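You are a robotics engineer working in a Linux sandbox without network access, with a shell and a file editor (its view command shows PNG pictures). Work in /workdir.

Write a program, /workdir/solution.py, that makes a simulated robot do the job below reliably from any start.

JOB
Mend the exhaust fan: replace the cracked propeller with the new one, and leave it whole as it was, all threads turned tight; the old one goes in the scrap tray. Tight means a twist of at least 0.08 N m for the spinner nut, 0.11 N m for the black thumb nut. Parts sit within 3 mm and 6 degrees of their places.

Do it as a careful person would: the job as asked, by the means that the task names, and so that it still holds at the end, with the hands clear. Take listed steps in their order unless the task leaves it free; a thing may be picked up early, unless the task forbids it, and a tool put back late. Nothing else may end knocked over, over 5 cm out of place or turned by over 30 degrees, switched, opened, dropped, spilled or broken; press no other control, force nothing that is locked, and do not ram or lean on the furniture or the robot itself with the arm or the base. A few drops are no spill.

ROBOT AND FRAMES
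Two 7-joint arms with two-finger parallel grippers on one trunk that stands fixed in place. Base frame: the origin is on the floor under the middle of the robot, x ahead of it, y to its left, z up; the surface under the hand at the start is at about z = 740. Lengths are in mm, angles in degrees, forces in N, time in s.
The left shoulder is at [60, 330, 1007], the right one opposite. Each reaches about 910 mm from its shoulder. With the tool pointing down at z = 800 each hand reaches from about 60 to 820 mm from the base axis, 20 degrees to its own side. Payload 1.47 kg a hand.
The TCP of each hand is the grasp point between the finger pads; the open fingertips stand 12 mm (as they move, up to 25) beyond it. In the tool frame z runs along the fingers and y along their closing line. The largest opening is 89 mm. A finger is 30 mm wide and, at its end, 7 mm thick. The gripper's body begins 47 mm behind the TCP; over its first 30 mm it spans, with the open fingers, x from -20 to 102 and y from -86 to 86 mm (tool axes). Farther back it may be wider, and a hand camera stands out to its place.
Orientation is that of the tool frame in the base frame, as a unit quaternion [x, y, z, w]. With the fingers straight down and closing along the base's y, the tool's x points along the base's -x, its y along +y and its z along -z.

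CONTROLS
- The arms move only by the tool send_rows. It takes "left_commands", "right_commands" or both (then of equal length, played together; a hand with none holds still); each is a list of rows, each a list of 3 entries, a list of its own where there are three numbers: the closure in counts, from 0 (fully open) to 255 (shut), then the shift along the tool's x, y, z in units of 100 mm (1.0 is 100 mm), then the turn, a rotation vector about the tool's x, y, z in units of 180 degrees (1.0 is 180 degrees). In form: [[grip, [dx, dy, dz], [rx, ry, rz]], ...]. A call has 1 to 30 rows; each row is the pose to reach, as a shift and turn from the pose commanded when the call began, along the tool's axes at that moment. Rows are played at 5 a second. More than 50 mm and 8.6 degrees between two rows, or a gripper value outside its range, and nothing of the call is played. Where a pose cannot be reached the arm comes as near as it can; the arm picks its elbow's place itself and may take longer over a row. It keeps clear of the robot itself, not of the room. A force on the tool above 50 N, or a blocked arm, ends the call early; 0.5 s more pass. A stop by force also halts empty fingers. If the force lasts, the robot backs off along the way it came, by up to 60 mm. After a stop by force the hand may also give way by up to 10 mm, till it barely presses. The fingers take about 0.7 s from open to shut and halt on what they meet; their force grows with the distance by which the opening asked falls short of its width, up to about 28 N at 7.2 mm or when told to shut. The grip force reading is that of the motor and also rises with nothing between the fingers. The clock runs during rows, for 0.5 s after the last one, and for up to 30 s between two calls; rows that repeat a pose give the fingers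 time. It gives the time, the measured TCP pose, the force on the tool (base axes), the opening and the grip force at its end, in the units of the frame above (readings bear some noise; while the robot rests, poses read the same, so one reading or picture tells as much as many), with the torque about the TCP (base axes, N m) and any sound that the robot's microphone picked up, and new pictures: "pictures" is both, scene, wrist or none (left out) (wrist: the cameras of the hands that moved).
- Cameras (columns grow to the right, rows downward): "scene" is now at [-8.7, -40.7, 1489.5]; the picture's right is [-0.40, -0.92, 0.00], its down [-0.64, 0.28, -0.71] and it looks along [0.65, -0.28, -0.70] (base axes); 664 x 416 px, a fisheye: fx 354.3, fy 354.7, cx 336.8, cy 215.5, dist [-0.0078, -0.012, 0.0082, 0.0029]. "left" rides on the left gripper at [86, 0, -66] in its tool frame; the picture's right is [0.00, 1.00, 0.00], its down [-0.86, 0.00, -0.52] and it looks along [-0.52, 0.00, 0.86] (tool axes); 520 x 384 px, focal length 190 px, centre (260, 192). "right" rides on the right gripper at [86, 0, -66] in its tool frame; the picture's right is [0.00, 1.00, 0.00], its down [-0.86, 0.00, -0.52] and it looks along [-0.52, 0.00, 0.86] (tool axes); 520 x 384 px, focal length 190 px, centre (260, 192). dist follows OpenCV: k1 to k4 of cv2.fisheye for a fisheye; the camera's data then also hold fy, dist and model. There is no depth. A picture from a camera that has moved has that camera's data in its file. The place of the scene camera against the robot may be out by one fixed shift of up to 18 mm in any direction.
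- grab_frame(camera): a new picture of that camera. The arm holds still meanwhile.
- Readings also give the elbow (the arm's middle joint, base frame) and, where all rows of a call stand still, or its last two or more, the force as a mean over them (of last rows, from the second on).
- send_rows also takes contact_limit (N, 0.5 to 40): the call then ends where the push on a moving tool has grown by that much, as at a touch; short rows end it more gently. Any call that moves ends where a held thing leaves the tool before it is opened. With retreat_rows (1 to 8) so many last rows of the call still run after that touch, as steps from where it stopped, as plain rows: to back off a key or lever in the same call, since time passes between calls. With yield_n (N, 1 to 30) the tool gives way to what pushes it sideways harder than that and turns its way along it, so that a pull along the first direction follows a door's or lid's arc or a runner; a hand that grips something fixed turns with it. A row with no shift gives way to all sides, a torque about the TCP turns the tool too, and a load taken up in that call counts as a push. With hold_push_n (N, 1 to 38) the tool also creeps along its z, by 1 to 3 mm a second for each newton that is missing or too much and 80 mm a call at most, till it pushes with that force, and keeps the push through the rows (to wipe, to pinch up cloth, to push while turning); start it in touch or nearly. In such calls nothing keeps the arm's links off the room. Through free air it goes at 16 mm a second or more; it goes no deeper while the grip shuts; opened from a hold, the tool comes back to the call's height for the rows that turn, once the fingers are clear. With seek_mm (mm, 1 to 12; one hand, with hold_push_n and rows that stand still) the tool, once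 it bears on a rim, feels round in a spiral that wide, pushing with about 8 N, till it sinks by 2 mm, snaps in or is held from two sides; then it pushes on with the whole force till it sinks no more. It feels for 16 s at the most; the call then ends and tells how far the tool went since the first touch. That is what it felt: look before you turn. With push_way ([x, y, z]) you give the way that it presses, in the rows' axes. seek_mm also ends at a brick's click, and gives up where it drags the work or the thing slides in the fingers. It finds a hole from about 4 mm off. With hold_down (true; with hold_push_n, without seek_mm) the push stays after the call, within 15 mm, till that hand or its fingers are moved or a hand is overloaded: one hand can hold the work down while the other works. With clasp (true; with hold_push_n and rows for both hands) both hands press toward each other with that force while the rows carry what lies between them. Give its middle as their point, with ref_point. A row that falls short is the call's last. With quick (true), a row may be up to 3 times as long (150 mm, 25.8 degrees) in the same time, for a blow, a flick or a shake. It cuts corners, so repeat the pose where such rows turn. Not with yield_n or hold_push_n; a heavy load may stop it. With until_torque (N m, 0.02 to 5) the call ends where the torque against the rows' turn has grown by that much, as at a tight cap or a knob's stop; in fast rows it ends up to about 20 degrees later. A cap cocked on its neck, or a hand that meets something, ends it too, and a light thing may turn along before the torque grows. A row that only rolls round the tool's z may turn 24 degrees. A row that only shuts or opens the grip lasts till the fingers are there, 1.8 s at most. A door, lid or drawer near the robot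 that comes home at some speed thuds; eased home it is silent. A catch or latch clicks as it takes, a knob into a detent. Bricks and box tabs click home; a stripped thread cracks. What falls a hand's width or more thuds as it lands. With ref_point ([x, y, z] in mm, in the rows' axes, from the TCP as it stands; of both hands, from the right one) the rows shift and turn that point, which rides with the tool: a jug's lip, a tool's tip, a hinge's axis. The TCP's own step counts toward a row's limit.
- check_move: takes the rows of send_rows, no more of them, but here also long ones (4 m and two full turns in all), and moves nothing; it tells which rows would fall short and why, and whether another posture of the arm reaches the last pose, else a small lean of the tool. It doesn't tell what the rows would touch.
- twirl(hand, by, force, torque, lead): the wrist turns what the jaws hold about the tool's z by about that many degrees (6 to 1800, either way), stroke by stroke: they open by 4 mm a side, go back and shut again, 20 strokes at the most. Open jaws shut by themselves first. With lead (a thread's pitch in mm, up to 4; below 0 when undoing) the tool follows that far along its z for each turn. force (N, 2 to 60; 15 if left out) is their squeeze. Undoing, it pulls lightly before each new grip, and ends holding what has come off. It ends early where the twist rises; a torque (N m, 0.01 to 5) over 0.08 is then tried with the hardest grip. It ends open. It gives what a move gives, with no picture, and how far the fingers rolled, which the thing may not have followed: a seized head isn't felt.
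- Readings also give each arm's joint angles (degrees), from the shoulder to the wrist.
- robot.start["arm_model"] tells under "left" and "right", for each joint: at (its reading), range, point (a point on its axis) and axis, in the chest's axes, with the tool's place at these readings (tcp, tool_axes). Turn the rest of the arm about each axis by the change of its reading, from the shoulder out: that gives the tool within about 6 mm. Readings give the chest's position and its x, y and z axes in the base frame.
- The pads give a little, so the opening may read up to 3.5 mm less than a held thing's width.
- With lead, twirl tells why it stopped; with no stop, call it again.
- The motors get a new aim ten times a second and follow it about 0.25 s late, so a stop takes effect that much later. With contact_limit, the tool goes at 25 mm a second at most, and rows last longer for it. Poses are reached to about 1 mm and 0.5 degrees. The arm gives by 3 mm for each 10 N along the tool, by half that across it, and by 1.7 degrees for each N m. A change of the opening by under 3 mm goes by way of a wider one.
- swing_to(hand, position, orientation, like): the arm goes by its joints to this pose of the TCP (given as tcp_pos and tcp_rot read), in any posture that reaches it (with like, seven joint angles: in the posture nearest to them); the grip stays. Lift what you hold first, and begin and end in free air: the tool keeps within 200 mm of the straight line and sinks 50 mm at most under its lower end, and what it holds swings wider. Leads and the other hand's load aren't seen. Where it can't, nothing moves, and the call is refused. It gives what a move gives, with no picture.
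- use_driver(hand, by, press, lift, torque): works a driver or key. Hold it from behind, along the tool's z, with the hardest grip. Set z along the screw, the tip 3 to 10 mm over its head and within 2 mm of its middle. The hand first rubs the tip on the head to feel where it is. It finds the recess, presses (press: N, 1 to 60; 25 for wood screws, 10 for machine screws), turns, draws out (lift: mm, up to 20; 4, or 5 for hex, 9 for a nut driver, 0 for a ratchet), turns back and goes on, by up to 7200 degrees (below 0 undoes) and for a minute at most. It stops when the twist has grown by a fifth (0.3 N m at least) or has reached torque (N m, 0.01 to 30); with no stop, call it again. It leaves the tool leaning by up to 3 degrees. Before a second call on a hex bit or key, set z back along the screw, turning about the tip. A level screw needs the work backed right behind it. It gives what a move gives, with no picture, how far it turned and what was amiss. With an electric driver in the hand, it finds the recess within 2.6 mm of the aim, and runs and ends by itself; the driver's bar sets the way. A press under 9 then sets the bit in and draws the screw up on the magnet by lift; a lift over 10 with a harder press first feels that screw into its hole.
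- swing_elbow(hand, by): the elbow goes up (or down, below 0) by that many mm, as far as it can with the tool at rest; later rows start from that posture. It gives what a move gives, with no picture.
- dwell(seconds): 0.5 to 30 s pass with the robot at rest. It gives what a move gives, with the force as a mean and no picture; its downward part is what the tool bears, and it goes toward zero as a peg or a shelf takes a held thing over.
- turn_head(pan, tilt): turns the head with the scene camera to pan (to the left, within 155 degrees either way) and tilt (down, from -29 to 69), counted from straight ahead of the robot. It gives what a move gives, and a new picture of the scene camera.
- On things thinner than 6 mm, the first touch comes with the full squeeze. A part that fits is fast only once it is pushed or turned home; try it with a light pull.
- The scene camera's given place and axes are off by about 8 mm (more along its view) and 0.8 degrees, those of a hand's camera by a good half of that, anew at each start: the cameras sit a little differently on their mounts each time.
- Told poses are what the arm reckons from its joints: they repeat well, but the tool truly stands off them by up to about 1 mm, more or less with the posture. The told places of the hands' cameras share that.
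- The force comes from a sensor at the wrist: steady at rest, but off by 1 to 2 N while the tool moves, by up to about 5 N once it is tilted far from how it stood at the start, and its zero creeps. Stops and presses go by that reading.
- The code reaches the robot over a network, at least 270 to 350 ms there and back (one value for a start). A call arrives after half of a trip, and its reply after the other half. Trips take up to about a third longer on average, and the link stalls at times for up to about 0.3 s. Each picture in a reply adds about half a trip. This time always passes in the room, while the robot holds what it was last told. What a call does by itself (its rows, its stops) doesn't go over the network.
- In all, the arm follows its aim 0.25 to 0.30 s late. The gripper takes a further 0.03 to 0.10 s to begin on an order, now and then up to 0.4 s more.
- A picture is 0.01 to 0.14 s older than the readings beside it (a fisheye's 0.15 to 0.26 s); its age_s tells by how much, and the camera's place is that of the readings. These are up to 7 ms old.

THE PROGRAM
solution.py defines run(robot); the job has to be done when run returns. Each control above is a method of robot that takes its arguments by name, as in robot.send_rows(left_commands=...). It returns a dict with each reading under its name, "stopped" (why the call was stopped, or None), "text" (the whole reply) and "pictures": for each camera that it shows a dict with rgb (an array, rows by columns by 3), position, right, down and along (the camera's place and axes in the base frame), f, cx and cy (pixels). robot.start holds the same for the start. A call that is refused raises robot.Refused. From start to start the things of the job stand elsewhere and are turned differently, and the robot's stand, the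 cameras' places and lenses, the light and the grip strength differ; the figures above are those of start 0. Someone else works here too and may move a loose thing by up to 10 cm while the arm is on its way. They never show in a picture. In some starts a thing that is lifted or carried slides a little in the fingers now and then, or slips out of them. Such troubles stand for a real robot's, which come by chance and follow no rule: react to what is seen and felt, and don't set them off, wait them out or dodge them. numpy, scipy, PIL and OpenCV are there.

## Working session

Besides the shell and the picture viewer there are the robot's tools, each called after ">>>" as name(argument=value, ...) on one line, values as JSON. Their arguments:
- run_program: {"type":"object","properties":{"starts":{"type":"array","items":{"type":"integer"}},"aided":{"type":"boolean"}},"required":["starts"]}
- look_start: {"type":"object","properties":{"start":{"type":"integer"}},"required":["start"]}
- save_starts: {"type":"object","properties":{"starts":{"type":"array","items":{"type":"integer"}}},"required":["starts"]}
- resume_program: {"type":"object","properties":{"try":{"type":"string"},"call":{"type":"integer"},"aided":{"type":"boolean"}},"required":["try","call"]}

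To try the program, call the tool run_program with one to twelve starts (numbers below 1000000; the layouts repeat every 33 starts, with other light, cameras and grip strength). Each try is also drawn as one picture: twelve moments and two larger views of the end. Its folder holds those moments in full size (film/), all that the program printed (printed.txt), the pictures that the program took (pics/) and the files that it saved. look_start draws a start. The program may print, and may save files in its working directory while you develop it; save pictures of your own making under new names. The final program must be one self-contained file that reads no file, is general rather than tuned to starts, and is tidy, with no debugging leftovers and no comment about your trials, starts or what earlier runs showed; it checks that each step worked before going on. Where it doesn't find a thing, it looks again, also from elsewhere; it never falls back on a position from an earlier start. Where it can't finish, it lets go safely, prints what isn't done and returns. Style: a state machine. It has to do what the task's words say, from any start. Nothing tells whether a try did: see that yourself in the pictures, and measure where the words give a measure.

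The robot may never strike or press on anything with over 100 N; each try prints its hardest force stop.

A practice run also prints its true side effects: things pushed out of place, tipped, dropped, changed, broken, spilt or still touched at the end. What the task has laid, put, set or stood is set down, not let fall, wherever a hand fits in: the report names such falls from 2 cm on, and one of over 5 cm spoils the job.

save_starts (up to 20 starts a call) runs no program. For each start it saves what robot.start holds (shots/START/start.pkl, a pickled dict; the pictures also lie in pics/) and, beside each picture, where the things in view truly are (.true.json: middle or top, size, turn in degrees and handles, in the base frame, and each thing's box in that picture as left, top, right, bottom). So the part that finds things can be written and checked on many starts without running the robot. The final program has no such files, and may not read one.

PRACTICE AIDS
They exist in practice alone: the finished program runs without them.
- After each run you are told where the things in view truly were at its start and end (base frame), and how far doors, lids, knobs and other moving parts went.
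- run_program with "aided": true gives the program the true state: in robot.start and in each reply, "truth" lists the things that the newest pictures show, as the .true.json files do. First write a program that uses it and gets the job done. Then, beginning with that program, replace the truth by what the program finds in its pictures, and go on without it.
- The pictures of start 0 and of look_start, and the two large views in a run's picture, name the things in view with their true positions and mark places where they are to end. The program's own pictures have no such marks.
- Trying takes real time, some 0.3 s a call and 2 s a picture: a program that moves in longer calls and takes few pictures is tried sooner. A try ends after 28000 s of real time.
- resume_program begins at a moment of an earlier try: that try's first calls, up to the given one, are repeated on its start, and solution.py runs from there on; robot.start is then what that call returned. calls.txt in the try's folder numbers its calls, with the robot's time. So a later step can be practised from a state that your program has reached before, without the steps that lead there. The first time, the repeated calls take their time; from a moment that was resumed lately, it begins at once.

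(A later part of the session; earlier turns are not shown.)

```bash
cd /workdir && ls && wc -l src/*.py && cat src/p0_head.py src/p1_view.py
```

```text
build.py
core.py
dev.py
dev1.py
devlog.py
ex1.py
ex2.py
ex3.py
ex4.py
ex5.py
ex6.py
ex7.py
lg.sh
lib0.py
mont.py
pics
runs
shots
solution.py
src
src_v1
start0
t1.py
t10.py
t11.py
t2.py
t3.py
t4.py
t5.py
t6.py
t7.py
t8.py
t9.py
tools_list.py
v
   22 src/p0_head.py
  245 src/p1_view.py
  342 src/p2_find.py
  218 src/p3_arm.py
  521 src/p4_job.py
 1348 total
"""Mend the exhaust fan: swap the cracked propeller for the new one.

Lengths are in mm, angles in degrees and forces in N, all in the robot's base frame.
"""
import math
from dataclasses import dataclass, replace
from enum import Enum

import cv2
import numpy as np
from scipy.optimize import least_squares
from scipy.spatial.transform import Rotation

UP = np.array([0.0, 0.0, 1.0])

# The fan and the things round it. Heights of the fan's features are given above the floor.
TABLE_Z = 740.0
PLATE_Z, PLATE_HALF, PLATE_CORNER = 802.0, 105.0, 14.0
STUD_RADIUS, STUD_TOP = 121.6, 813.0
GUARD_RING, TAB_HALF, TAB_THICKNESS = 87.5, 7.5, 2.0
TRAY_HALF, TRAY_FLOOR, TRAY_RIM = 95.0, 744.0, 765.0


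# ---------------------------------------------------------------- geometry

def unit(angle):
    """Level unit vector (or vectors) with this bearing."""
    angle = np.radians(angle)
    return np.stack([np.cos(angle), np.sin(angle), np.zeros_like(angle)], axis=-1)


def bearing(vector):
    return math.degrees(math.atan2(vector[1], vector[0]))


def wrap(angle, period=360.0):
    return (angle + period / 2) % period - period / 2


def at(point, z):
    return np.array([point[0], point[1], z], float)


def apart(a, b):
    """Level distance between points."""
    return np.linalg.norm((a - b)[..., :2], axis=-1)


@dataclass
class Spot:
    """Where a thing is: a point on its axis, and how it is turned."""
    point: np.ndarray
    yaw: float = 0.0


# ---------------------------------------------------------------- pictures

def ramp(value, low, high):
    return np.clip((value - low) / (high - low), 0.0, 1.0)


def shares(rgb):
    """Each colour channel against the mean of the three, and that mean (1 is the table's)."""
    level = rgb.mean(axis=-1)
    share = rgb / (level[..., None] + 0.04)
    return share[..., 0], share[..., 1], share[..., 2], level


def cream(rgb):
    r, g, b, level = shares(rgb)
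    return ramp(r - b, 0.05, 0.10) * ramp(r - b, 0.42, 0.30) * ramp(level, 0.62, 0.82)


def teal(rgb):
    r, g, b, _ = shares(rgb)
    return ramp(g - r, 0.35, 0.65) * ramp(b - g, 0.35, 0.20)


def blue(rgb):
    r, g, b, _ = shares(rgb)
    return ramp(b - r, 0.22, 0.42) * ramp(b - g, 0.15, 0.28)


def brown(rgb):
    r, g, b, _ = shares(rgb)
    return ramp(r - g, 0.16, 0.26) * ramp(r - g, 0.85, 0.65) * ramp(b, 0.30, 0.42) * ramp(g - b, 0.08, 0.16)


def red(rgb):
    r, g, b, _ = shares(rgb)
    return ramp(r - g, 0.45, 0.80) * ramp(g - b, 0.30, 0.15)


def black(rgb):
    r, _, b, level = shares(rgb)
    return ramp(level, 0.62, 0.48) * ramp(abs(r - b), 0.40, 0.25)


def dark(rgb):
    r, _, b, level = shares(rgb)
    return ramp(level, 0.82, 0.68) * ramp(abs(r - b), 0.30, 0.18)


def white(rgb):
    r, _, b, level = shares(rgb)
    return ramp(level, 1.15, 1.35) * ramp(r - b, 0.13, 0.08)


def table_colour(rgb):
    """The colour of the grey that fills most of a picture."""
    pixels = rgb[::3, ::3].reshape(-1, 3).astype(np.float32) + 1
    level = pixels.mean(axis=1)
    grey = pixels[(np.ptp(pixels, axis=1) < 0.18 * level) & (level > 50) & (level < 180)]
    if len(grey) < 200:
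        return np.full(3, 120.0, np.float32)
    level = grey.mean(axis=1, keepdims=True)
    return np.median(grey / level, axis=0) * np.median(level)


class View:
    """A picture, scaled so that the table reads (1, 1, 1), with the pose of its camera."""

    def __init__(self, picture, position=None, axes=None, grey=None):
        self.picture = picture
        self.grey = table_colour(picture["rgb"]) if grey is None else grey
        self.rgb = picture["rgb"].astype(np.float32) / self.grey.astype(np.float32)
        self.told_position = np.array(picture["position"] if position is None else position, float)
        self.told_axes = np.array([picture[k] for k in ("right", "down", "along")] if axes is None else axes, float)
        self.position, self.axes = self.told_position, self.told_axes

    def remount(self, error):
        """Apply a mounting error: a shift and a turn, both in the camera's own axes."""
        self.position = self.told_position + error[:3] @ self.told_axes
        self.axes = cv2.Rodrigues(np.radians(error[3:]))[0].T @ self.told_axes
        return self

    def project(self, points):
        q = (points - self.position) @ self.axes.T
        p = self.picture
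        if p.get("model") == "fisheye":
            radius = np.hypot(q[..., 0], q[..., 1]) + 1e-9
            angle = np.arctan2(radius, q[..., 2])
            scale = angle * np.polyval([*p["dist"][::-1], 1.0], angle ** 2) / radius
        else:
            scale = 1.0 / np.maximum(q[..., 2], 1e-3)
        return np.stack([p["cx"] - 0.5 + p["f"] * q[..., 0] * scale,
                         p["cy"] - 0.5 + p.get("fy", p["f"]) * q[..., 1] * scale], axis=-1)

    def behind(self, point, z):
        """Where the line of sight through the point is at this height."""
        sight = point - self.position
        return self.position + sight * (z - self.position[2]) / sight[2]

    def read(self, pixels):
        """Colours at these pixels, and which of them lie in the picture."""
        pixels = np.clip(pixels, -10, 10000).astype(np.float32)
        flat = pixels.reshape(-1, pixels.shape[-2], 2)
        rgb = cv2.remap(self.rgb, flat, None, cv2.INTER_LINEAR, borderMode=cv2.BORDER_REPLICATE)
        rows, columns = self.rgb.shape[:2]
        seen = (pixels >= 0).all(axis=-1) & (pixels[..., 0] <= columns - 1) & (pixels[..., 1] <= rows - 1)
        return rgb.reshape(*pixels.shape[:-1], 3), seen

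    def share(self, colour, points):
        """How much of this colour lies at those of the points that are in the picture."""
        rgb, seen = self.read(self.project(points))
        return float(colour(rgb)[seen].mean()) if seen.any() else 0.0

    def plan(self, centre, half, step, yaw=0.0):
        """The level plane through centre as seen from above: points, colours, in-picture mask."""
        x, y = grid(half, step, -yaw)
        points = np.stack([x, y, np.zeros_like(x)], axis=-1) + centre
        return (points, *self.read(self.project(points)))

    def edges(self, points, normals, reach, border):
        """Look along each normal for an edge that border(inner, outer) likes.

        Gives the edges' pixels, their normals in the picture and which points had one.
        """
        pixels = self.project(points)
        along = self.project(points + 0.5 * np.cross(UP, normals)) - pixels
        across = np.stack([along[:, 1], -along[:, 0]], axis=1)
        across *= np.sign(((self.project(points + 0.5 * normals) - pixels) * across).sum(axis=1))[:, None]
        across /= np.linalg.norm(across, axis=1, keepdims=True) + 1e-9
        ticks = np.arange(-reach - 2.0, reach + 2.01, 0.5)
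        rgb, seen = self.read(pixels[:, None] + ticks[:, None] * across[:, None])
        slope = np.linalg.norm(rgb[:, 5:-3] - rgb[:, 3:-5], axis=-1)
        fit = border(rgb[:, :-8], rgb[:, 8:]) * seen[:, :-8] * seen[:, 8:]
        ticks = ticks[4:-4]
        score = slope * fit * (1 - 0.4 * (ticks / reach) ** 2)
        index, best = np.arange(len(points)), score.argmax(axis=1)
        near = np.clip(best[:, None] + np.arange(-3, 4), 0, len(ticks) - 1)
        weight = np.maximum(slope[index[:, None], near] - 0.4 * slope[index, best, None], 0) + 1e-9
        offset = (weight * ticks[near]).sum(axis=1) / weight.sum(axis=1)
        return pixels + offset[:, None] * across, across, (score[index, best] > 0.025) & (fit[index, best] > 0.3)


def crossing(views, points):
    """Where the lines of sight through the points meet, and by how much they miss each other."""
    sights = [point - view.position for view, point in zip(views, points)]
    across = [np.eye(3) - np.outer(sight, sight) / (sight @ sight) for sight in sights]
    meeting = np.linalg.solve(sum(across), sum(plane @ point for plane, point in zip(across, points)))
    return meeting, sum(np.linalg.norm(plane @ (meeting - point)) for plane, point in zip(across, points))


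def fit_outline(views, outline, start, spread, border, reaches):
    """Fit outline(values, view) -> (points, normals) to the edges in the views.

    spread says how far each value may lie from its start; reaches are the search widths in
    pixels, round by round. Gives the values and which points of the outline an edge agrees with.
    """
    start, spread = np.array(start, float), np.array(spread, float)
    values = start

    def misses(trial):
        return np.concatenate([((view.project(outline(trial, view)[0]) - pixels) * across).sum(axis=1)
                               for view, (pixels, across, _) in zip(views, found)])

    for reach in reaches:
        found = [view.edges(*outline(values, view), reach, border) for view in views]
        usable = np.concatenate([f[2] for f in found])
        scale = max(0.35, reach / 8)

        def residuals(trial):
            miss = misses(trial)[usable] / scale
            return np.concatenate([np.sign(miss) * np.sqrt(np.log1p(miss ** 2)), (trial - start) / spread])

        values = least_squares(residuals, values, method="lm", xtol=1e-5, ftol=1e-4, max_nfev=40 * len(start)).x
    return values, usable & (abs(misses(values)) < 0.9)


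def rounded_square(half, corner, spacing):
    """Points and outward normals of a square with round corners, about the origin."""
    run = np.linspace(corner - half, half - corner, round(2 * (half - corner) / spacing) + 1)
    bend = np.array([22.5, 45.0, 67.5])
    points, normals = [], []
    for side in (0.0, 90.0, 180.0, 270.0):
        out, on = unit(side), unit(side + 90)
        points += [half * out + run[:, None] * on, (half - corner) * (out + on) + corner * unit(side + bend)]
        normals += [np.tile(out, (len(run), 1)), unit(side + bend)]
    return np.concatenate(points), np.concatenate(normals)


def turned(vectors, yaw):
    return vectors @ np.array([unit(yaw), unit(yaw + 90), UP])


def match(field, kernel):
    """Sum of field under kernel, with the kernel's middle on each cell."""
    return cv2.filter2D(field.astype(np.float32), -1, kernel.astype(np.float32), borderType=cv2.BORDER_CONSTANT)


def grid(half, step, yaw=0.0):
    """Coordinates of a square grid's cells in axes turned by yaw."""
    ticks = np.arange(-round(half / step), round(half / step) + 1) * step
    x, y = np.meshgrid(ticks, ticks, indexing="ij")
    c, s = unit(yaw)[:2]
    return c * x + s * y, c * y - s * x


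def contrast(inside, outside):
    return inside / inside.sum() - outside / outside.sum()


def peak(score, points):
    index = np.unravel_index(score.argmax(), score.shape)
    return float(score[index]), points[index].copy()
```

```bash
cd /workdir && cat src/p2_find.py
```

```text
# ---------------------------------------------------------------- the parts

@dataclass(frozen=True)
class Kind:
    """A kind of part. Heights are counted from its foot."""
    name: str
    colour: object
    rings: tuple      # (radius, height) pairs that outline the round piece the fingers hold
    bore: float       # radius of the hole in its top, 0 if it has none
    span: float       # radius of the whole part
    grasp: float      # height of the fingertips when they hold it
    seat: float       # the foot's height above the floor when it is on the fan
    entry: float      # the foot's height above the floor where it meets its stud or shaft
    pitch: float = 0.0
    torque: float = 0.0

    @property
    def width(self):
        return 2 * max(radius for radius, _ in self.rings)

    @property
    def height(self):
        return self.rings[-1][1]

    @property
    def bladed(self):
        return self.bore > 0 and not self.pitch

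    @property
    def mark(self):
        """From the foot to the point by which a picture fixes the part: its hole, or its round piece's middle."""
        return UP * (self.height if self.bladed else (self.rings[0][1] + self.height) / 2)


NUT = Kind("thumb nut", dark, ((10.1, 0), (10.1, 12)), 2.6, 11, 1.5, 804, 813, pitch=0.8, torque=0.19)
SPINNER = Kind("spinner nut", red, ((11.3, 0), (11.3, 10.5), (9.0, 14.3), (3.0, 16)), 0, 12, 3.0, 793, 804, pitch=1.0, torque=0.15)
GUARD = Kind("guard", teal, ((17.0, 18), (17.0, 26), (15.0, 30)), 0, 130, 21.0, 802, 813)
OLD = Kind("cracked propeller", brown, ((15.6, 0), (15.6, 26)), 4.3, 76, 18.0, 767, 804)
NEW = Kind("new propeller", blue, OLD.rings, OLD.bore, OLD.span, OLD.grasp, OLD.seat, OLD.entry)

CIRCLE = unit(np.arange(0.0, 360.0, 7.5))


def propeller_score(kind, rgb, seen, step):
    """How much each cell of a plan looks like the middle of a propeller."""
    distance = np.hypot(*grid(95, step))
    kernel = contrast(distance < 70, distance > 85) + contrast(distance < 15, distance > 85)
    return match(kind.colour(rgb) * seen, kernel) / 1.5


def knob_score(kind, rgb, seen, step):
    """How much each cell of a plan looks like the middle of a solid round piece that stands out on all sides."""
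    radius = kind.width / 2
    x, y = grid(radius + 13, step)
    distance, sector = np.hypot(x, y), np.floor(np.degrees(np.arctan2(y, x)) / 45) % 8
    field = (-2 * np.log(rgb.mean(axis=-1) + 0.05) if kind is NUT else kind.colour(rgb)).astype(np.float32)
    disc = (distance < radius - 2.5) / (distance < radius - 2.5).sum()
    rims = [(distance > radius + 7) & (distance < radius + 13) & (sector == index) for index in range(8)]
    around = np.max([match(field, rim / rim.sum()) for rim in rims], axis=0)
    return (match(cv2.erode(field, np.ones((2, 2))), disc) - around) * ramp(match(kind.colour(rgb) * seen, disc), 0.5, 0.8)


def spot_part(view, kind, guess, radius, others=()):
    """Rough foot point of a part that stands at guess's height within radius of it, or None.

    others are the foot points of like parts that are not the one sought.
    """
    step, score_of = (3.0, propeller_score) if kind.bladed else (1.5, knob_score)
    middle = guess + (UP * kind.height / 2 if kind.bladed else kind.mark)
    points, rgb, seen = view.plan(middle, radius + (95 if kind.bladed else 30), step)
    allowed = apart(points, guess) <= radius
    for other in others:
        allowed &= apart(points, view.behind(other + kind.mark, middle[2])) > kind.width
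    score, point = peak(score_of(kind, rgb, seen, step) * allowed, points)
    return at(point, guess[2]) if score > 0.6 else None


def silhouette(kind, foot, view):
    """Points and normals of the outline that the part's round piece shows to the camera."""
    radii, heights = np.array(kind.rings, float).T
    offset = foot - view.position
    extent = (CIRCLE @ offset)[:, None] + radii
    ring = (extent / (-offset[2] - heights)).argmax(axis=1)
    return foot + CIRCLE * radii[ring, None] + UP * heights[ring, None], CIRCLE


def fit_silhouette(view, kind, foot):
    """Foot point of a part from the outline of its round piece, or None."""
    def border(inner, outer):
        if kind is NUT:
            return dark(inner) * ramp(outer.mean(axis=-1) / (inner.mean(axis=-1) + 0.02), 1.15, 1.4) * (1 - black(1.5 * outer))
        return kind.colour(inner) * (1 - kind.colour(outer))

    values, agreed = fit_outline([view], lambda v, _: silhouette(kind, at(v, foot[2]), view), foot[:2], (20, 20), border, (7, 3))
    return at(values, foot[2]) if agreed.mean() > 0.25 else None


def fit_bore(view, kind, foot, radius):
    """Foot point of a part from the dark hole in its top, or None."""
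    step = 0.25
    points, rgb, seen = view.plan(foot + UP * kind.height, radius + 12, step)
    distance = np.hypot(*grid(10, step))
    rim = (distance > kind.bore + 1) & (distance < kind.bore + 4.5)
    level = rgb.mean(axis=-1) if kind is NUT else rgb.max(axis=-1)
    score = match(np.log(level + 0.03), contrast(rim, distance < kind.bore))
    score *= ramp(match(kind.colour(rgb) * seen, rim / rim.sum()), 0.6, 0.9)
    score, point = peak(score * (apart(points, foot) <= radius), points)
    return at(point, foot[2]) if score > 0.25 else None


def blade_yaw(view, kind, foot):
    """Bearing of a propeller's blades, up to quarter turns."""
    angles = np.arange(0.0, 360.0, 3.0)
    points = foot + UP * kind.height / 2 + np.arange(30.0, 62.0, 2.0)[:, None, None] * unit(angles)
    rgb, seen = view.read(view.project(points))
    known = seen * (1 - black(rgb))
    cover = kind.colour(rgb)
    wave = ((cover - (cover * known).sum() / (known.sum() + 1e-6)) * known * np.exp(4j * np.radians(angles))).sum()
    return math.degrees(np.angle(wave)) / 4


def tab_outline():
    """Points and normals round the guard's two tabs, for a guard that lies along x."""
    run = np.arange(GUARD_RING + 8, STUD_RADIUS + 0.1, 2.5)[:, None] * unit(0.0)
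    end = unit(np.arange(-75.0, 76.0, 15.0))
    sides = [np.tile(unit(angle), (len(run), 1)) for angle in (90.0, -90.0)]
    normals = np.concatenate([*sides, end])
    points = np.concatenate([run, run, np.tile(STUD_RADIUS * unit(0.0), (len(end), 1))]) + TAB_HALF * normals
    return np.concatenate([points, -points]) + UP * TAB_THICKNESS, np.concatenate([normals, -normals])


TAB_POINTS, TAB_NORMALS = tab_outline()


def tab_border(inner, outer):
    return white(inner) * ramp(inner[..., 2] - outer[..., 2], 0.05, 0.15)


def fit_tabs(view, foot):
    """The guard's place and the bearing of its tabs, or None."""
    angles = np.arange(0.0, 180.0, 1.0)
    run = np.concatenate([np.arange(-116.0, -95.0, 2.0), np.arange(96.0, 117.0, 2.0)])[:, None, None]

    def whiteness(sideways):
        rgb, seen = view.read(view.project(foot + UP * TAB_THICKNESS + run * unit(angles) + sideways * unit(angles + 90)))
        return (white(rgb) * seen).mean(axis=0)

    yaw = angles[(whiteness(-4) + whiteness(0) + whiteness(4) - whiteness(-12) - whiteness(12)).argmax()]
    values, agreed = fit_outline([view], lambda v, _: (turned(TAB_POINTS, v[2]) + at(v, foot[2]), turned(TAB_NORMALS, v[2])),
                                 [*foot[:2], yaw], (5, 5, 5), tab_border, (6, 3))
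    return Spot(at(values, foot[2]), values[2]) if agreed.reshape(2, -1).mean(axis=1).min() > 0.3 else None


def fit_part(view, kind, foot, radius=8):
    """Exact foot point of a part that stands at foot's height and near it, or None."""
    return fit_bore(view, kind, foot, radius) if kind.bladed else fit_silhouette(view, kind, foot)


def find_part(views, kind, guess, radius, others=()):
    """Exact place of a part near guess, on the table or above it, from two views; or None."""
    mark = UP * kind.height / 2 if kind.bladed else kind.mark
    for z in (guess[2], TABLE_Z, PLATE_Z + 8):
        feet = [spot_part(view, kind, at(guess, z), radius, others) for view in views]
        if any(foot is None for foot in feet):
            continue
        foot = crossing(views, [foot + mark for foot in feet])[0] - mark
        feet = [fit_part(view, kind, foot, 20) for view in views]
        if any(foot is None for foot in feet):
            continue
        point, miss = crossing(views, [foot + kind.mark for foot in feet])
        foot = point - kind.mark
        if miss < 4 and TABLE_Z - 8 < foot[2] < PLATE_Z + 35:
            break
    else:
        return None
    if foot[2] < TABLE_Z + 3.5:
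        foot = np.mean([view.behind(seen + kind.mark, TABLE_Z + kind.mark[2]) for view, seen in zip(views, feet)], axis=0) - kind.mark
    if kind is GUARD:
        tabs = [spot for spot in (fit_tabs(view, foot) for view in views) if spot]
        return Spot(foot, tabs[0].yaw if tabs else None)
    return Spot(foot, blade_yaw(views[0], kind, foot) if kind.bladed else 0.0)


# ---------------------------------------------------------------- the fan, the tray, the table

PLATE_POINTS, PLATE_NORMALS = rounded_square(PLATE_HALF, PLATE_CORNER, 7.0)


def plate_border(inner, outer):
    return cream(inner) * (1 - 0.9 * cream(outer)) * ramp(outer.mean(axis=-1), 0.35, 0.50)


def plate_outline(values, view):
    """The plate's edge for a fan at (x, y) whose studs lie along the given bearing."""
    points = turned(PLATE_POINTS, values[2] + 45) + at(values, PLATE_Z)
    normals = turned(PLATE_NORMALS, values[2] + 45)
    flank_shows = ((view.position - points) * normals).sum(axis=1) > 0
    return points - 2 * UP * flank_shows[:, None], normals


def spot_fan(view, guess, radius):
    """Rough place of the cream plate within radius of guess, or None."""
    step = 4.0
    points, rgb, seen = view.plan(at(guess, PLATE_Z), radius + 170, step)
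    field = (cream(rgb) - 0.4) * seen * (1 - black(rgb))
    near = apart(points, guess) <= radius
    best, spot = 0.3, None
    for yaw in np.arange(0.0, 90.0, 5.0):
        x, y = grid(170, step, yaw + 45)
        box = np.maximum(abs(x), abs(y))
        kernel = contrast((box < PLATE_HALF) & (np.hypot(x, y) > 92), (box > PLATE_HALF) & (box < PLATE_HALF + 14))
        score, point = peak(match(field, kernel) * near, points)
        if score > best:
            best, spot = score, Spot(point, yaw)
    return spot


def fit_fan(view, fan):
    """Exact place of the fan near where it was, or None unless two sides at right angles agree."""
    values, agreed = fit_outline([view], plate_outline, [*fan.point[:2], fan.yaw], (30, 30, 10), plate_border, (12, 5, 3))
    sides = agreed.reshape(2, 2, -1).sum(axis=(0, 2))
    if sides.min() < 8 or sides.sum() < 28:
        return None
    return Spot(at(values, PLATE_Z), values[2])


def find_fan(view, fan):
    """The fan's exact place, where it was or as far off as it may have been pushed; or None."""
    found = fit_fan(view, fan)
    if found is None or apart(found.point, fan.point) > 6:
        rough = spot_fan(view, fan.point, 140)
        if rough is not None:
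            return fit_fan(view, Spot(rough.point, fan.yaw + wrap(rough.yaw - fan.yaw, 90)))
    return found


def calibrate(views, fan):
    """The hand camera's mounting error and the fan's place, from several views of the plate."""
    def outline(values, view):
        index = 9 + 6 * views.index(view)
        return plate_outline(values, view.remount(values[3:9] + values[index:index + 6]))

    start = [*fan.point[:2], fan.yaw] + [0.0] * (6 + 6 * len(views))
    spread = [50, 50, 20] + [5, 5, 5, 0.5, 0.5, 0.5] + [0.3, 0.3, 0.3, 0.05, 0.05, 0.05] * len(views)
    values, agreed = fit_outline(views, outline, start, spread, plate_border, (18, 8, 4, 3))
    if agreed.reshape(len(views), -1).sum(axis=1).min() < 45:
        return None
    return values[3:9], Spot(at(values, PLATE_Z), values[2])


def studs(fan):
    """The two studs' points at the plate's height, the one nearer to the robot first."""
    return sorted((fan.point + STUD_RADIUS * unit(fan.yaw + turn) for turn in (0, 180)), key=lambda point: point[0])


def off_plate(fan, points):
    """How far the points lie outside the plate, seen from above."""
    return abs(turned(points - fan.point, -fan.yaw - 45)[..., :2]).max(axis=-1) - PLATE_HALF


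def nut_share(view, stud):
    """How much of a thumb nut shows on this stud, from 0 to 1."""
    return view.share(dark, at(stud, NUT.seat + NUT.height) + 6.5 * CIRCLE)


def neutral(rgb):
    r, g, b, level = shares(rgb)
    return (np.maximum(abs(r - b), abs(r + b - 2 * g)) < 0.11) & (level > 0.5)


FLOOR_POINTS, FLOOR_NORMALS = rounded_square(TRAY_HALF - 7, 16.0, 8.0)


def floor_outline(values, view):
    """The edge of the tray's floor, or its rim where that hides the floor."""
    normals = turned(FLOOR_NORMALS, values[2])
    floor = turned(FLOOR_POINTS, values[2]) + at(values, TRAY_FLOOR)
    rim = floor + 5 * normals + UP * (TRAY_RIM - TRAY_FLOOR)
    extents = [((edge - view.position) * normals).sum(axis=1) / (view.position[2] - edge[:, 2]) for edge in (floor, rim)]
    return np.where((extents[0] < extents[1])[:, None], floor, rim), normals


def floor_border(inner, outer):
    level = outer.mean(axis=-1)
    return neutral(inner) * ramp(inner.mean(axis=-1) - level, 0.05, 0.25) * (level > 0.35) * (brown(outer) < 0.3)


def spot_tray(view, guess, radius, least):
    """Rough place of the tray, a light grey square between darker walls, within radius of guess; or None."""
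    step, run = 3.0, 45
    shrink = (view.position[2] - TRAY_RIM) / (view.position[2] - TRAY_FLOOR)
    best, spot = least, None
    for yaw in np.arange(0.0, 90.0, 4.0):
        points, rgb, seen = view.plan(at(guess, TRAY_RIM), radius + 110, step, yaw)
        known = (seen & (brown(rgb) < 0.3) & (rgb.mean(axis=-1) > 0.35)).astype(np.float32)
        level = np.log(rgb.mean(axis=-1) + 0.05)
        sides = []
        for axis, sign in ((0, 1), (1, 1), (0, -1), (1, -1)):
            away = sign * unit(yaw + 90 * axis) @ (guess - view.position)
            offset = min(TRAY_HALF - 2, (TRAY_HALF - 7) * shrink - away * (1 - shrink))
            both = np.roll(known, sign, axis) * np.roll(known, -sign, axis)
            drop = ramp(np.roll(level, sign, axis) - np.roll(level, -sign, axis), 0.06, 0.20) * both
            drop = cv2.dilate(drop.astype(np.float32), np.ones((3, 1) if axis == 0 else (1, 3)))
            window = (run, 1) if axis == 0 else (1, run)
            side = (cv2.blur(drop, window) + 0.04) / (cv2.blur(both, window) + 0.12)
            sides.append(np.roll(np.minimum(side, 1), -sign * round(offset / step), axis))
        stained = cv2.blur(known * ~neutral(rgb), (run, run))
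        score = (np.mean(sides, axis=0) + np.min(sides, axis=0)) / 2 - 2 * stained
        score, point = peak(score * (apart(points, guess) <= radius), points)
        if score > best:
            best, spot = score, Spot(at(point, TRAY_FLOOR), yaw)
    return spot


def fit_tray(view, tray):
    """Exact place of the tray near where it was, or None unless two sides at right angles agree."""
    values, agreed = fit_outline([view], floor_outline, [*tray.point[:2], tray.yaw], (15, 15, 5), floor_border, (10, 5))
    return Spot(at(values, TRAY_FLOOR), values[2]) if agreed.reshape(2, 2, -1).sum(axis=(0, 2)).min() >= 8 else None


def find_tray(view, guess, radius):
    """Place of the tray within radius of guess, or None."""
    rough = spot_tray(view, guess, radius, 0.55)
    return rough and (fit_tray(view, rough) or rough)


def free_place(view, fan, wish, span, taken, usable):
    """The bare spot of table nearest to wish with room for a part of this span, or None.

    taken lists (point, span) of places to keep clear; usable(points) masks where the hand can work.
    """
    step = 5.0
    points, rgb, seen = view.plan(at(wish, TABLE_Z), 420, step)
    bare = cv2.medianBlur((neutral(rgb) & (rgb.mean(axis=-1) < 1.45) & seen).astype(np.uint8), 3)
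    room = cv2.distanceTransform(np.pad(bare, 1), cv2.DIST_L2, 5)[1:-1, 1:-1] * step
    for point, other in taken:
        room = np.minimum(room, apart(points, point) - other)
    fits = (room > span + 12) & (off_plate(fan, points) > max(span + 15, 120)) & usable(points)
    score = np.minimum(room - span, 45) * 3 - apart(points, wish)
    return peak(np.where(fits, score, -np.inf), points)[1] if fits.any() else None
```

```bash
cd /workdir && cat src/p3_arm.py && cat devlog.py dev1.py build.py lg.sh
```

```text
# ---------------------------------------------------------------- the arms

SHUT, FULL_OPENING = 255, 88.8
FINGER_LENGTH, WRIST_LENGTH, SHOULDER_OFFSET, ARM_REACH = 25.0, 247.0, 76.0, 632.0
POINTING_DOWN = Rotation.from_quat([0, 1, 0, 0])


class Trouble(Exception):
    """A step did not work out; it may be tried again."""


class Dropped(Trouble):
    """The part has left the fingers."""


@dataclass(frozen=True)
class Pose:
    """Where the fingertips are, the hand's yaw, and how far it leans to reach farther."""
    tip: np.ndarray
    yaw: float
    lean: float = 0.0

    @property
    def grip_point(self):
        return np.array([-self.lean / 4, 0.0, FINGER_LENGTH])

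    def tool(self):
        rotation = Rotation.from_euler("ZY", [self.yaw, self.lean], degrees=True) * POINTING_DOWN
        return self.tip - rotation.apply(self.grip_point), rotation

    def raised(self, rise):
        return replace(self, tip=self.tip + rise * UP)

    def at_height(self, z):
        return replace(self, tip=at(self.tip, z))

    def toward(self, other, share):
        return Pose(self.tip + share * (other.tip - self.tip), self.yaw + share * (other.yaw - self.yaw),
                    self.lean + share * (other.lean - self.lean))


def finger_dip(lean):
    """How far a leaning finger's corner hangs below the grip point."""
    return (15 - lean / 4) * math.sin(math.radians(lean))


def grip_for(opening):
    return round(SHUT * (1 - opening / FULL_OPENING))


@dataclass
class Hold:
    """A part in the fingers: the fingertips' height over its foot, and its yaw against the hand's."""
    part: object
    hang: float
    twist: float


class Arm:
    """One arm with its gripper and its camera."""

    def __init__(self, robot, name):
        self.robot, self.name = robot, name
        self.side = 1 if name == "left" else -1
        self.shoulder = np.array(robot.start["chest position"]) + [60.0, 330.0 * self.side, 0.0]
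        self.grip, self.hold, self.parked, self.mount_error = 0, None, False, None
        self.take_readings(robot.start)
        self.aim = self.position, self.rotation
        self.pose = self.measured(Pose(self.position, self.facing(self.position)))
        picture = robot.start["pictures"][name]
        self.eye = self.rotation.inv().apply(np.array(picture["position"]) - self.position)
        self.eye_axes = self.rotation.inv().apply([picture[axis] for axis in ("right", "down", "along")])
        self.grey = table_colour(picture["rgb"])

    def take_readings(self, reply):
        self.reply = reply
        self.position = np.array(reply[self.name + "_tcp_pos"], float)
        self.rotation = Rotation.from_quat(reply[self.name + "_tcp_rot"])
        self.lift_force = reply[self.name + "_wrist_force"][2]
        self.opening = reply[self.name + "_gripper_width"]

    def measured(self, near):
        """The pose that the readings give, with its angles counted near to those of near."""
        x, y, _ = self.rotation.as_matrix().T
        lean = math.degrees(math.asin(x[2]))
        pose = Pose(self.position, near.yaw + wrap(bearing(y) - 90 - near.yaw), near.lean if abs(lean - near.lean) < 2 else lean)
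        return replace(pose, tip=self.position + self.rotation.apply(pose.grip_point))

    def facing(self, point):
        """The yaw with the camera on the far side, where the wrist is in the middle of its range."""
        return bearing(point - self.shoulder) + 180

    def nearest_yaw(self, point, yaw, period):
        return self.facing(point) + wrap(yaw - self.facing(point), period)

    def reaches(self, pose):
        position, rotation = pose.tool()
        wrist = position - rotation.apply(WRIST_LENGTH * UP) - self.shoulder
        return math.hypot(math.hypot(*wrist[:2]) - SHOULDER_OFFSET, wrist[2]) <= ARM_REACH

    def lean_for(self, tips, leans, turn=0.0):
        """The least of these leans with which the hand gets to all the points."""
        return next((lean for lean in leans if all(self.reaches(Pose(tip, self.facing(tip) + turn, lean)) for tip in tips)), leans[-1])

    def viewpoint(self, point, distance, yaw=None, leans=(0.0, 12.0, 24.0), slant=14.0):
        """A pose from which the camera sees the point at this distance, clear of the fingers."""
        yaw = self.facing(point) if yaw is None else yaw
        sight = distance * np.array([-math.sin(math.radians(slant)), 0.0, math.cos(math.radians(slant))])
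        for lean in leans if abs(yaw - self.facing(point)) < 60 else leans[:1]:
            pose = Pose(point, yaw, lean)
            pose = replace(pose, tip=point + pose.tool()[1].apply(pose.grip_point - self.eye - sight))
            if self.reaches(pose):
                return pose
        inward = unit(bearing(self.shoulder - pose.tip))
        steps = (replace(pose, tip=pose.tip + back * inward) for back in range(5, 300, 5))
        return next((nearer for nearer in steps if self.reaches(nearer)), pose)

    def play(self, steps, loaded=False, **options):
        """Play (grip, pose) steps as rows. Gives why the call stopped, or None.

        Unless the hand is loaded, the next move starts from the measured pose, which takes out what is off.
        """
        while len(steps) > 30:
            stopped = self.play(steps[:24], loaded, **{key: options[key] for key in options if key != "pictures"})
            if stopped:
                return stopped
            steps = steps[24:]
        origin, back = self.aim[0], self.aim[1].inv()
        tools = [pose.tool() for _, pose in steps]
        rows = [[grip, (back.apply(position - origin) / 100).tolist(), ((back * rotation).as_rotvec() / math.pi).tolist()]
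                for (grip, _), (position, rotation) in zip(steps, tools)]
        self.parked = False
        self.take_readings(self.robot.send_rows(**{self.name + "_commands": rows}, **options))
        stopped = self.reply["stopped"]
        self.grip, goal = steps[-1]
        short = np.linalg.norm(self.position - tools[-1][0]) > 8
        adrift = stopped or short or "hold_push_n" in options
        self.pose = self.measured(self.pose.toward(goal, 0.5)) if adrift else goal
        self.aim = tools[-1] if loaded and not adrift else (self.position, self.rotation)
        if self.hold and (self.opening < self.hold.part.kind.width - 6 or "left the" in (stopped or "")):
            raise Dropped(f"the {self.hold.part.kind.name} left the fingers")
        if not options.keys() & {"contact_limit", "until_torque", "hold_push_n"} and adrift:
            raise Trouble(f"the {self.name} hand did not get there: {stopped or 'out of reach'}")
        return stopped

    def path(self, poses, step=35.0):
        """Steps through the poses, short enough for one row each."""
        steps, last = [], self.pose
        for pose in poses:
            turn = math.hypot(pose.yaw - last.yaw, pose.lean - last.lean)
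            count = max(1, math.ceil(np.linalg.norm(pose.tip - last.tip) / step - 1e-6), math.ceil(turn / 8.0 - 1e-6))
            steps += [(self.grip, last.toward(pose, i / count)) for i in range(1, count + 1)]
            last = pose
        return steps

    def move(self, *poses, step=35.0):
        steps = self.path(poses, step)
        self.play(steps + steps[-1:])

    def look(self, *poses):
        """Move through the poses, come to rest and take a picture."""
        steps = self.path(poses or [self.pose])
        self.play(steps + steps[-1:] * 2, pictures="wrist")
        view = View(self.reply["pictures"][self.name], self.position + self.rotation.apply(self.eye),
                    self.rotation.apply(self.eye_axes), self.grey)
        return view if self.mount_error is None else view.remount(self.mount_error)

    def feel(self, z, creep=8.0, limit=3.0):
        """Go straight down or up to this height, creeping over the last stretch. True if something stops the hand."""
        start, goal = self.pose, self.pose.at_height(z)
        way = abs(z - start.tip[2])
        fast = max(way - creep, 0.0)
        marks = np.concatenate([np.linspace(0, fast, math.ceil(fast / 4.5) + 1)[1:],
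                                np.linspace(fast, way, math.ceil((way - fast) / 1.3) + 1)[1:], [way]])
        return bool(self.play([(self.grip, start.toward(goal, mark / max(way, 1e-6))) for mark in marks], contact_limit=limit))

    def seek(self, push):
        """Press down and feel round for the hole. True if the part has gone in."""
        way = self.aim[1].inv().apply(-UP).tolist()
        return "sank" in (self.play([(self.grip, self.pose)] * 3, hold_push_n=push, seek_mm=4, push_way=way) or "")

    def set_grip(self, grip, loaded=False):
        self.play([(self.grip, self.pose), (grip, self.pose), (grip, self.pose)], loaded)

    def turning(self, goal, rate, grip):
        """Steps that set the grip and then turn the hand about the upright through its fingertips."""
        start = self.pose
        count = max(1, math.ceil(abs(goal.yaw - start.yaw) / rate - 1e-6))
        first = [(self.grip, start)] + [(grip, start)] * (grip != self.grip)
        return first + [(grip, start.toward(goal, i / count)) for i in range(1, count + 1)]

    def turn_rate(self):
        return 8.4 if self.pose.lean else 23.9

    def turn_back(self, goal, grip):
        """Open the fingers and swing them round the part to goal."""
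        options = {"quick": True} if self.pose.lean else {}
        steps = self.turning(goal, 22.5 if self.pose.lean else self.turn_rate(), grip)
        self.play(steps + steps[-1:], **options)

    def tugs(self, free_force, steps=()):
        """After the steps, pull up a little. True if what the fingers grip holds them down."""
        pose = steps[-1][1] if steps else self.pose
        self.play([*steps] + [(SHUT, pose.raised(2.5))] * 2, loaded=True)
        self.pose = pose
        return self.lift_force < free_force - 1.2

    def park(self):
        """Swing out of the way, into a posture with room at every joint."""
        if not self.parked:
            tip = np.array([380.0, 400.0 * self.side, 975.0])
            pose = Pose(tip, self.facing(tip))
            position, rotation = pose.tool()
            self.take_readings(self.robot.swing_to(hand=self.name, position=position.tolist(), orientation=rotation.as_quat().tolist(),
                                                   like=[-10, -20, 0, 120, 0, 70, 0]))
            self.aim, self.pose, self.parked = (self.position, self.rotation), self.measured(pose), True



# ===== development logging (not part of the final program)
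import pickle, sys, traceback, time as _time
_LOG = open('log.txt', 'w')
_N = {'calls': 0, 'clock': 0.0}
def L(*a):
    print(f"{_N['calls']:4d} {_N['clock']:6.1f}", *a, file=_LOG); _LOG.flush()
def _r(x, n=1):
    if isinstance(x, Spot): return f"({_r(x.point, n)} {x.yaw:.2f})"
    if isinstance(x, Pose): return f"<{_r(x.tip, n)} {x.yaw:.1f} {x.lean:.0f}>"
    if isinstance(x, np.ndarray): return '[' + ' '.join(f'{v:.{n}f}' for v in x.ravel()) + ']'
    if isinstance(x, (Kind,)): return x.name
    if isinstance(x, Part): return x.kind.name + ('' if x.stud is None else str(x.stud))
    if isinstance(x, Arm): return x.name
    if isinstance(x, float): return f'{x:.2f}'
    if isinstance(x, (tuple, list)): return '(' + ','.join(_r(v, n) for v in x[:4]) + ')'
    if isinstance(x, View): return 'view'
    if callable(x): return 'f'
    return str(x)
_SHORT = {'black thumb nut': 'nut', 'small wire guard': 'guard', 'spinner nut': 'spin', 'cracked propeller': 'old', 'new propeller': 'new', 'exhaust fan': 'fan', 'scrap': 'tray'}
class _Robot:
    def __init__(s, r): s._r = r; s.start = r.start; s.Refused = r.Refused
    def __getattr__(s, name):
        f = getattr(s._r, name)
        def g(**kw):
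            _N['calls'] += 1
            try: r = f(**kw)
            except s.Refused as e:
                L('REFUSED', name, e); raise
            _N['clock'] = r.get('clock', _N['clock'])
            if r.get('pictures') and r.get('truth'):
                L('    truth', '; '.join(f"{_SHORT.get(t['name'], t['name'])} {' '.join('%g' % v for v in t.get('centre', t.get('top')))} y{t.get('yaw')}" + (f" TILT{t['tilt']}" if t.get('tilt') else '') for t in r['truth'] if t['name'] in _SHORT))
            if name != 'send_rows': L(name, [l for l in r['text'].split('\n') if not l.startswith(('clock', 'left_', 'right_', 'chest', 'head'))][:2] if name != 'turn_head' else '')
            return r
        return g
_play = Arm.play
def _logged_play(s, steps, loaded=False, **o):
    if len(steps) > 30: return _play(s, steps, loaded, **o)
    who = sys._getframe(1).f_code.co_name
    try: return _play(s, steps, loaded, **o)
    finally:
        r, h = s.reply, s.name
        extra = [l for l in r['text'].split('\n') if not l.startswith(('clock', 'left_', 'right_', 'chest', 'head', 'pict')) and 'joints allow' not in l]
        m = s.measured(steps[-1][1])
        L(f"  {who} {h[0]} n{len(steps)} {_r(m)} e{_r(m.tip - steps[-1][1].tip)} F{_r(np.array(r[h + '_wrist_force']))} Tz{r[h + '_wrist_torque'][2]} w{s.opening} J1/7={r[h + '_joint angles'][0]:.0f}/{r[h + '_joint angles'][6]:.0f}", str(extra).replace('; the commanded pose is now the measured one', '') if extra else '')
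Arm.play = _logged_play
_VIEWS = {}
_look = Arm.look
def _logged_look(s, *p):
    v = _look(s, *p)
    _VIEWS[_N['calls']] = dict(arm=s.name, position=v.position, axes=v.axes, told=(v.told_position, v.told_axes), grey=v.grey, pose=(s.pose.tip, s.pose.yaw, s.pose.lean), tcp=(s.position, s.rotation.as_quat()), truth=s.reply.get('truth'), hold=s.hold and (s.hold.part.kind.name, s.hold.hang, s.hold.twist))
    pickle.dump(_VIEWS, open('views.pkl', 'wb'))
    return v
Arm.look = _logged_look
def _wrap_fn(name):
    f = globals()[name]
    def g(*a, **k):
        r = f(*a, **k); L(f"    {name}({', '.join(_r(x) for x in a[1:])}) -> {_r(r, 2)}"); return r
    globals()[name] = g
for _n in ('find_fan', 'find_part', 'confirm_part', 'calibrate', 'find_tray', 'spot_tray', 'spot_part', 'free_place', 'blade_yaw', 'fit_tabs'): _wrap_fn(_n)
def _wrap_m(name):
    f = getattr(Job, name)
    def g(s, *a, **k):
        L(f"{name.upper()} {' '.join(_r(x) for x in a)}")
        try: return f(s, *a, **k)
        except Exception as e:
            if not getattr(e, 'seen', False):
                e.seen = True; L('TROUBLE', name, repr(e))
                if not isinstance(e, Trouble): L(traceback.format_exc())
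            raise
    setattr(Job, name, g)
for _n in list(Job.__dict__):
    if _n in ('survey', 'nuts_off', 'guard_off', 'spinner_off', 'scrap', 'propeller_on', 'spinner_on', 'guard_on', 'nuts_on', 'inspect', 'unscrew', 'pick', 'set_down', 'offer', 'start_thread', 'run_down', 'grasp', 'locate', 'recover'): _wrap_m(_n)
_run = run
def run(robot):
    try: _run(_Robot(robot))
    except Exception as e: L(traceback.format_exc()); print('CRASH', repr(e)[:200])
    print('calls', _N['calls'], 'clock', _N['clock'])
def on_trouble(job, robot):
    for arm in job.arms:
        if not arm.parked:
            try:
                arm.hold = None
                robot.dwell(seconds=1)
                robot.grab_frame(camera=arm.name); robot.grab_frame(camera='scene')
            except Exception as e: L('on_trouble', e)
def _check_hold(s, arm, view):
    k = arm.hold.part.kind; foot = arm.measured(arm.pose).tip - arm.hold.hang * UP
    rel = lambda p: None if p is None else _r(turned(p - foot, 180 - arm.pose.yaw)[:2], 2)
    L('    HELD', k.name, 'hang %.1f' % arm.hold.hang, 'foot', _r(foot), 'sil', rel(fit_silhouette(view, k, foot)) if k is not NEW else '', 'bore', rel(fit_bore(view, k, foot, 8)) if k.bore else '', 'want yaw %.2f' % (arm.pose.yaw + arm.hold.twist))
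    if k is GUARD: fit_tabs(view, foot)
Job.check_hold = _check_hold
import glob,sys
src=''.join(open(f).read() for f in sorted(glob.glob('/workdir/src/p*.py')))
open('/workdir/core.py','w').write(src)
if len(sys.argv)>1:
    extra=''.join(open(f).read() for f in sys.argv[1:] if f!='final')
    open('/workdir/solution.py','w').write(src+extra)
#!/bin/bash
# lg.sh run from to [t]  -> log lines of calls from..to
f=runs/$1/log.txt
if [ "$4" = t ]; then cat $f; else grep -v "    truth" $f; fi | awk -v a=$2 -v b=$3 '$1+0>=a && $1+0<=b' | sed -e 's/the force on the tool changed by as much as was asked/CONTACT/; s/the torque grew by the amount asked/TORQUE/; s/ ([a-z]* hand)//; s/stopped in row/row/; s/; the commanded pose is now the measured one//' | sed -e "s/'stops so far[^']*',\? \?//; s/; the commanded pose now lies.*//; s/ \[\]$//" | cut -c1-${W:-210}
```

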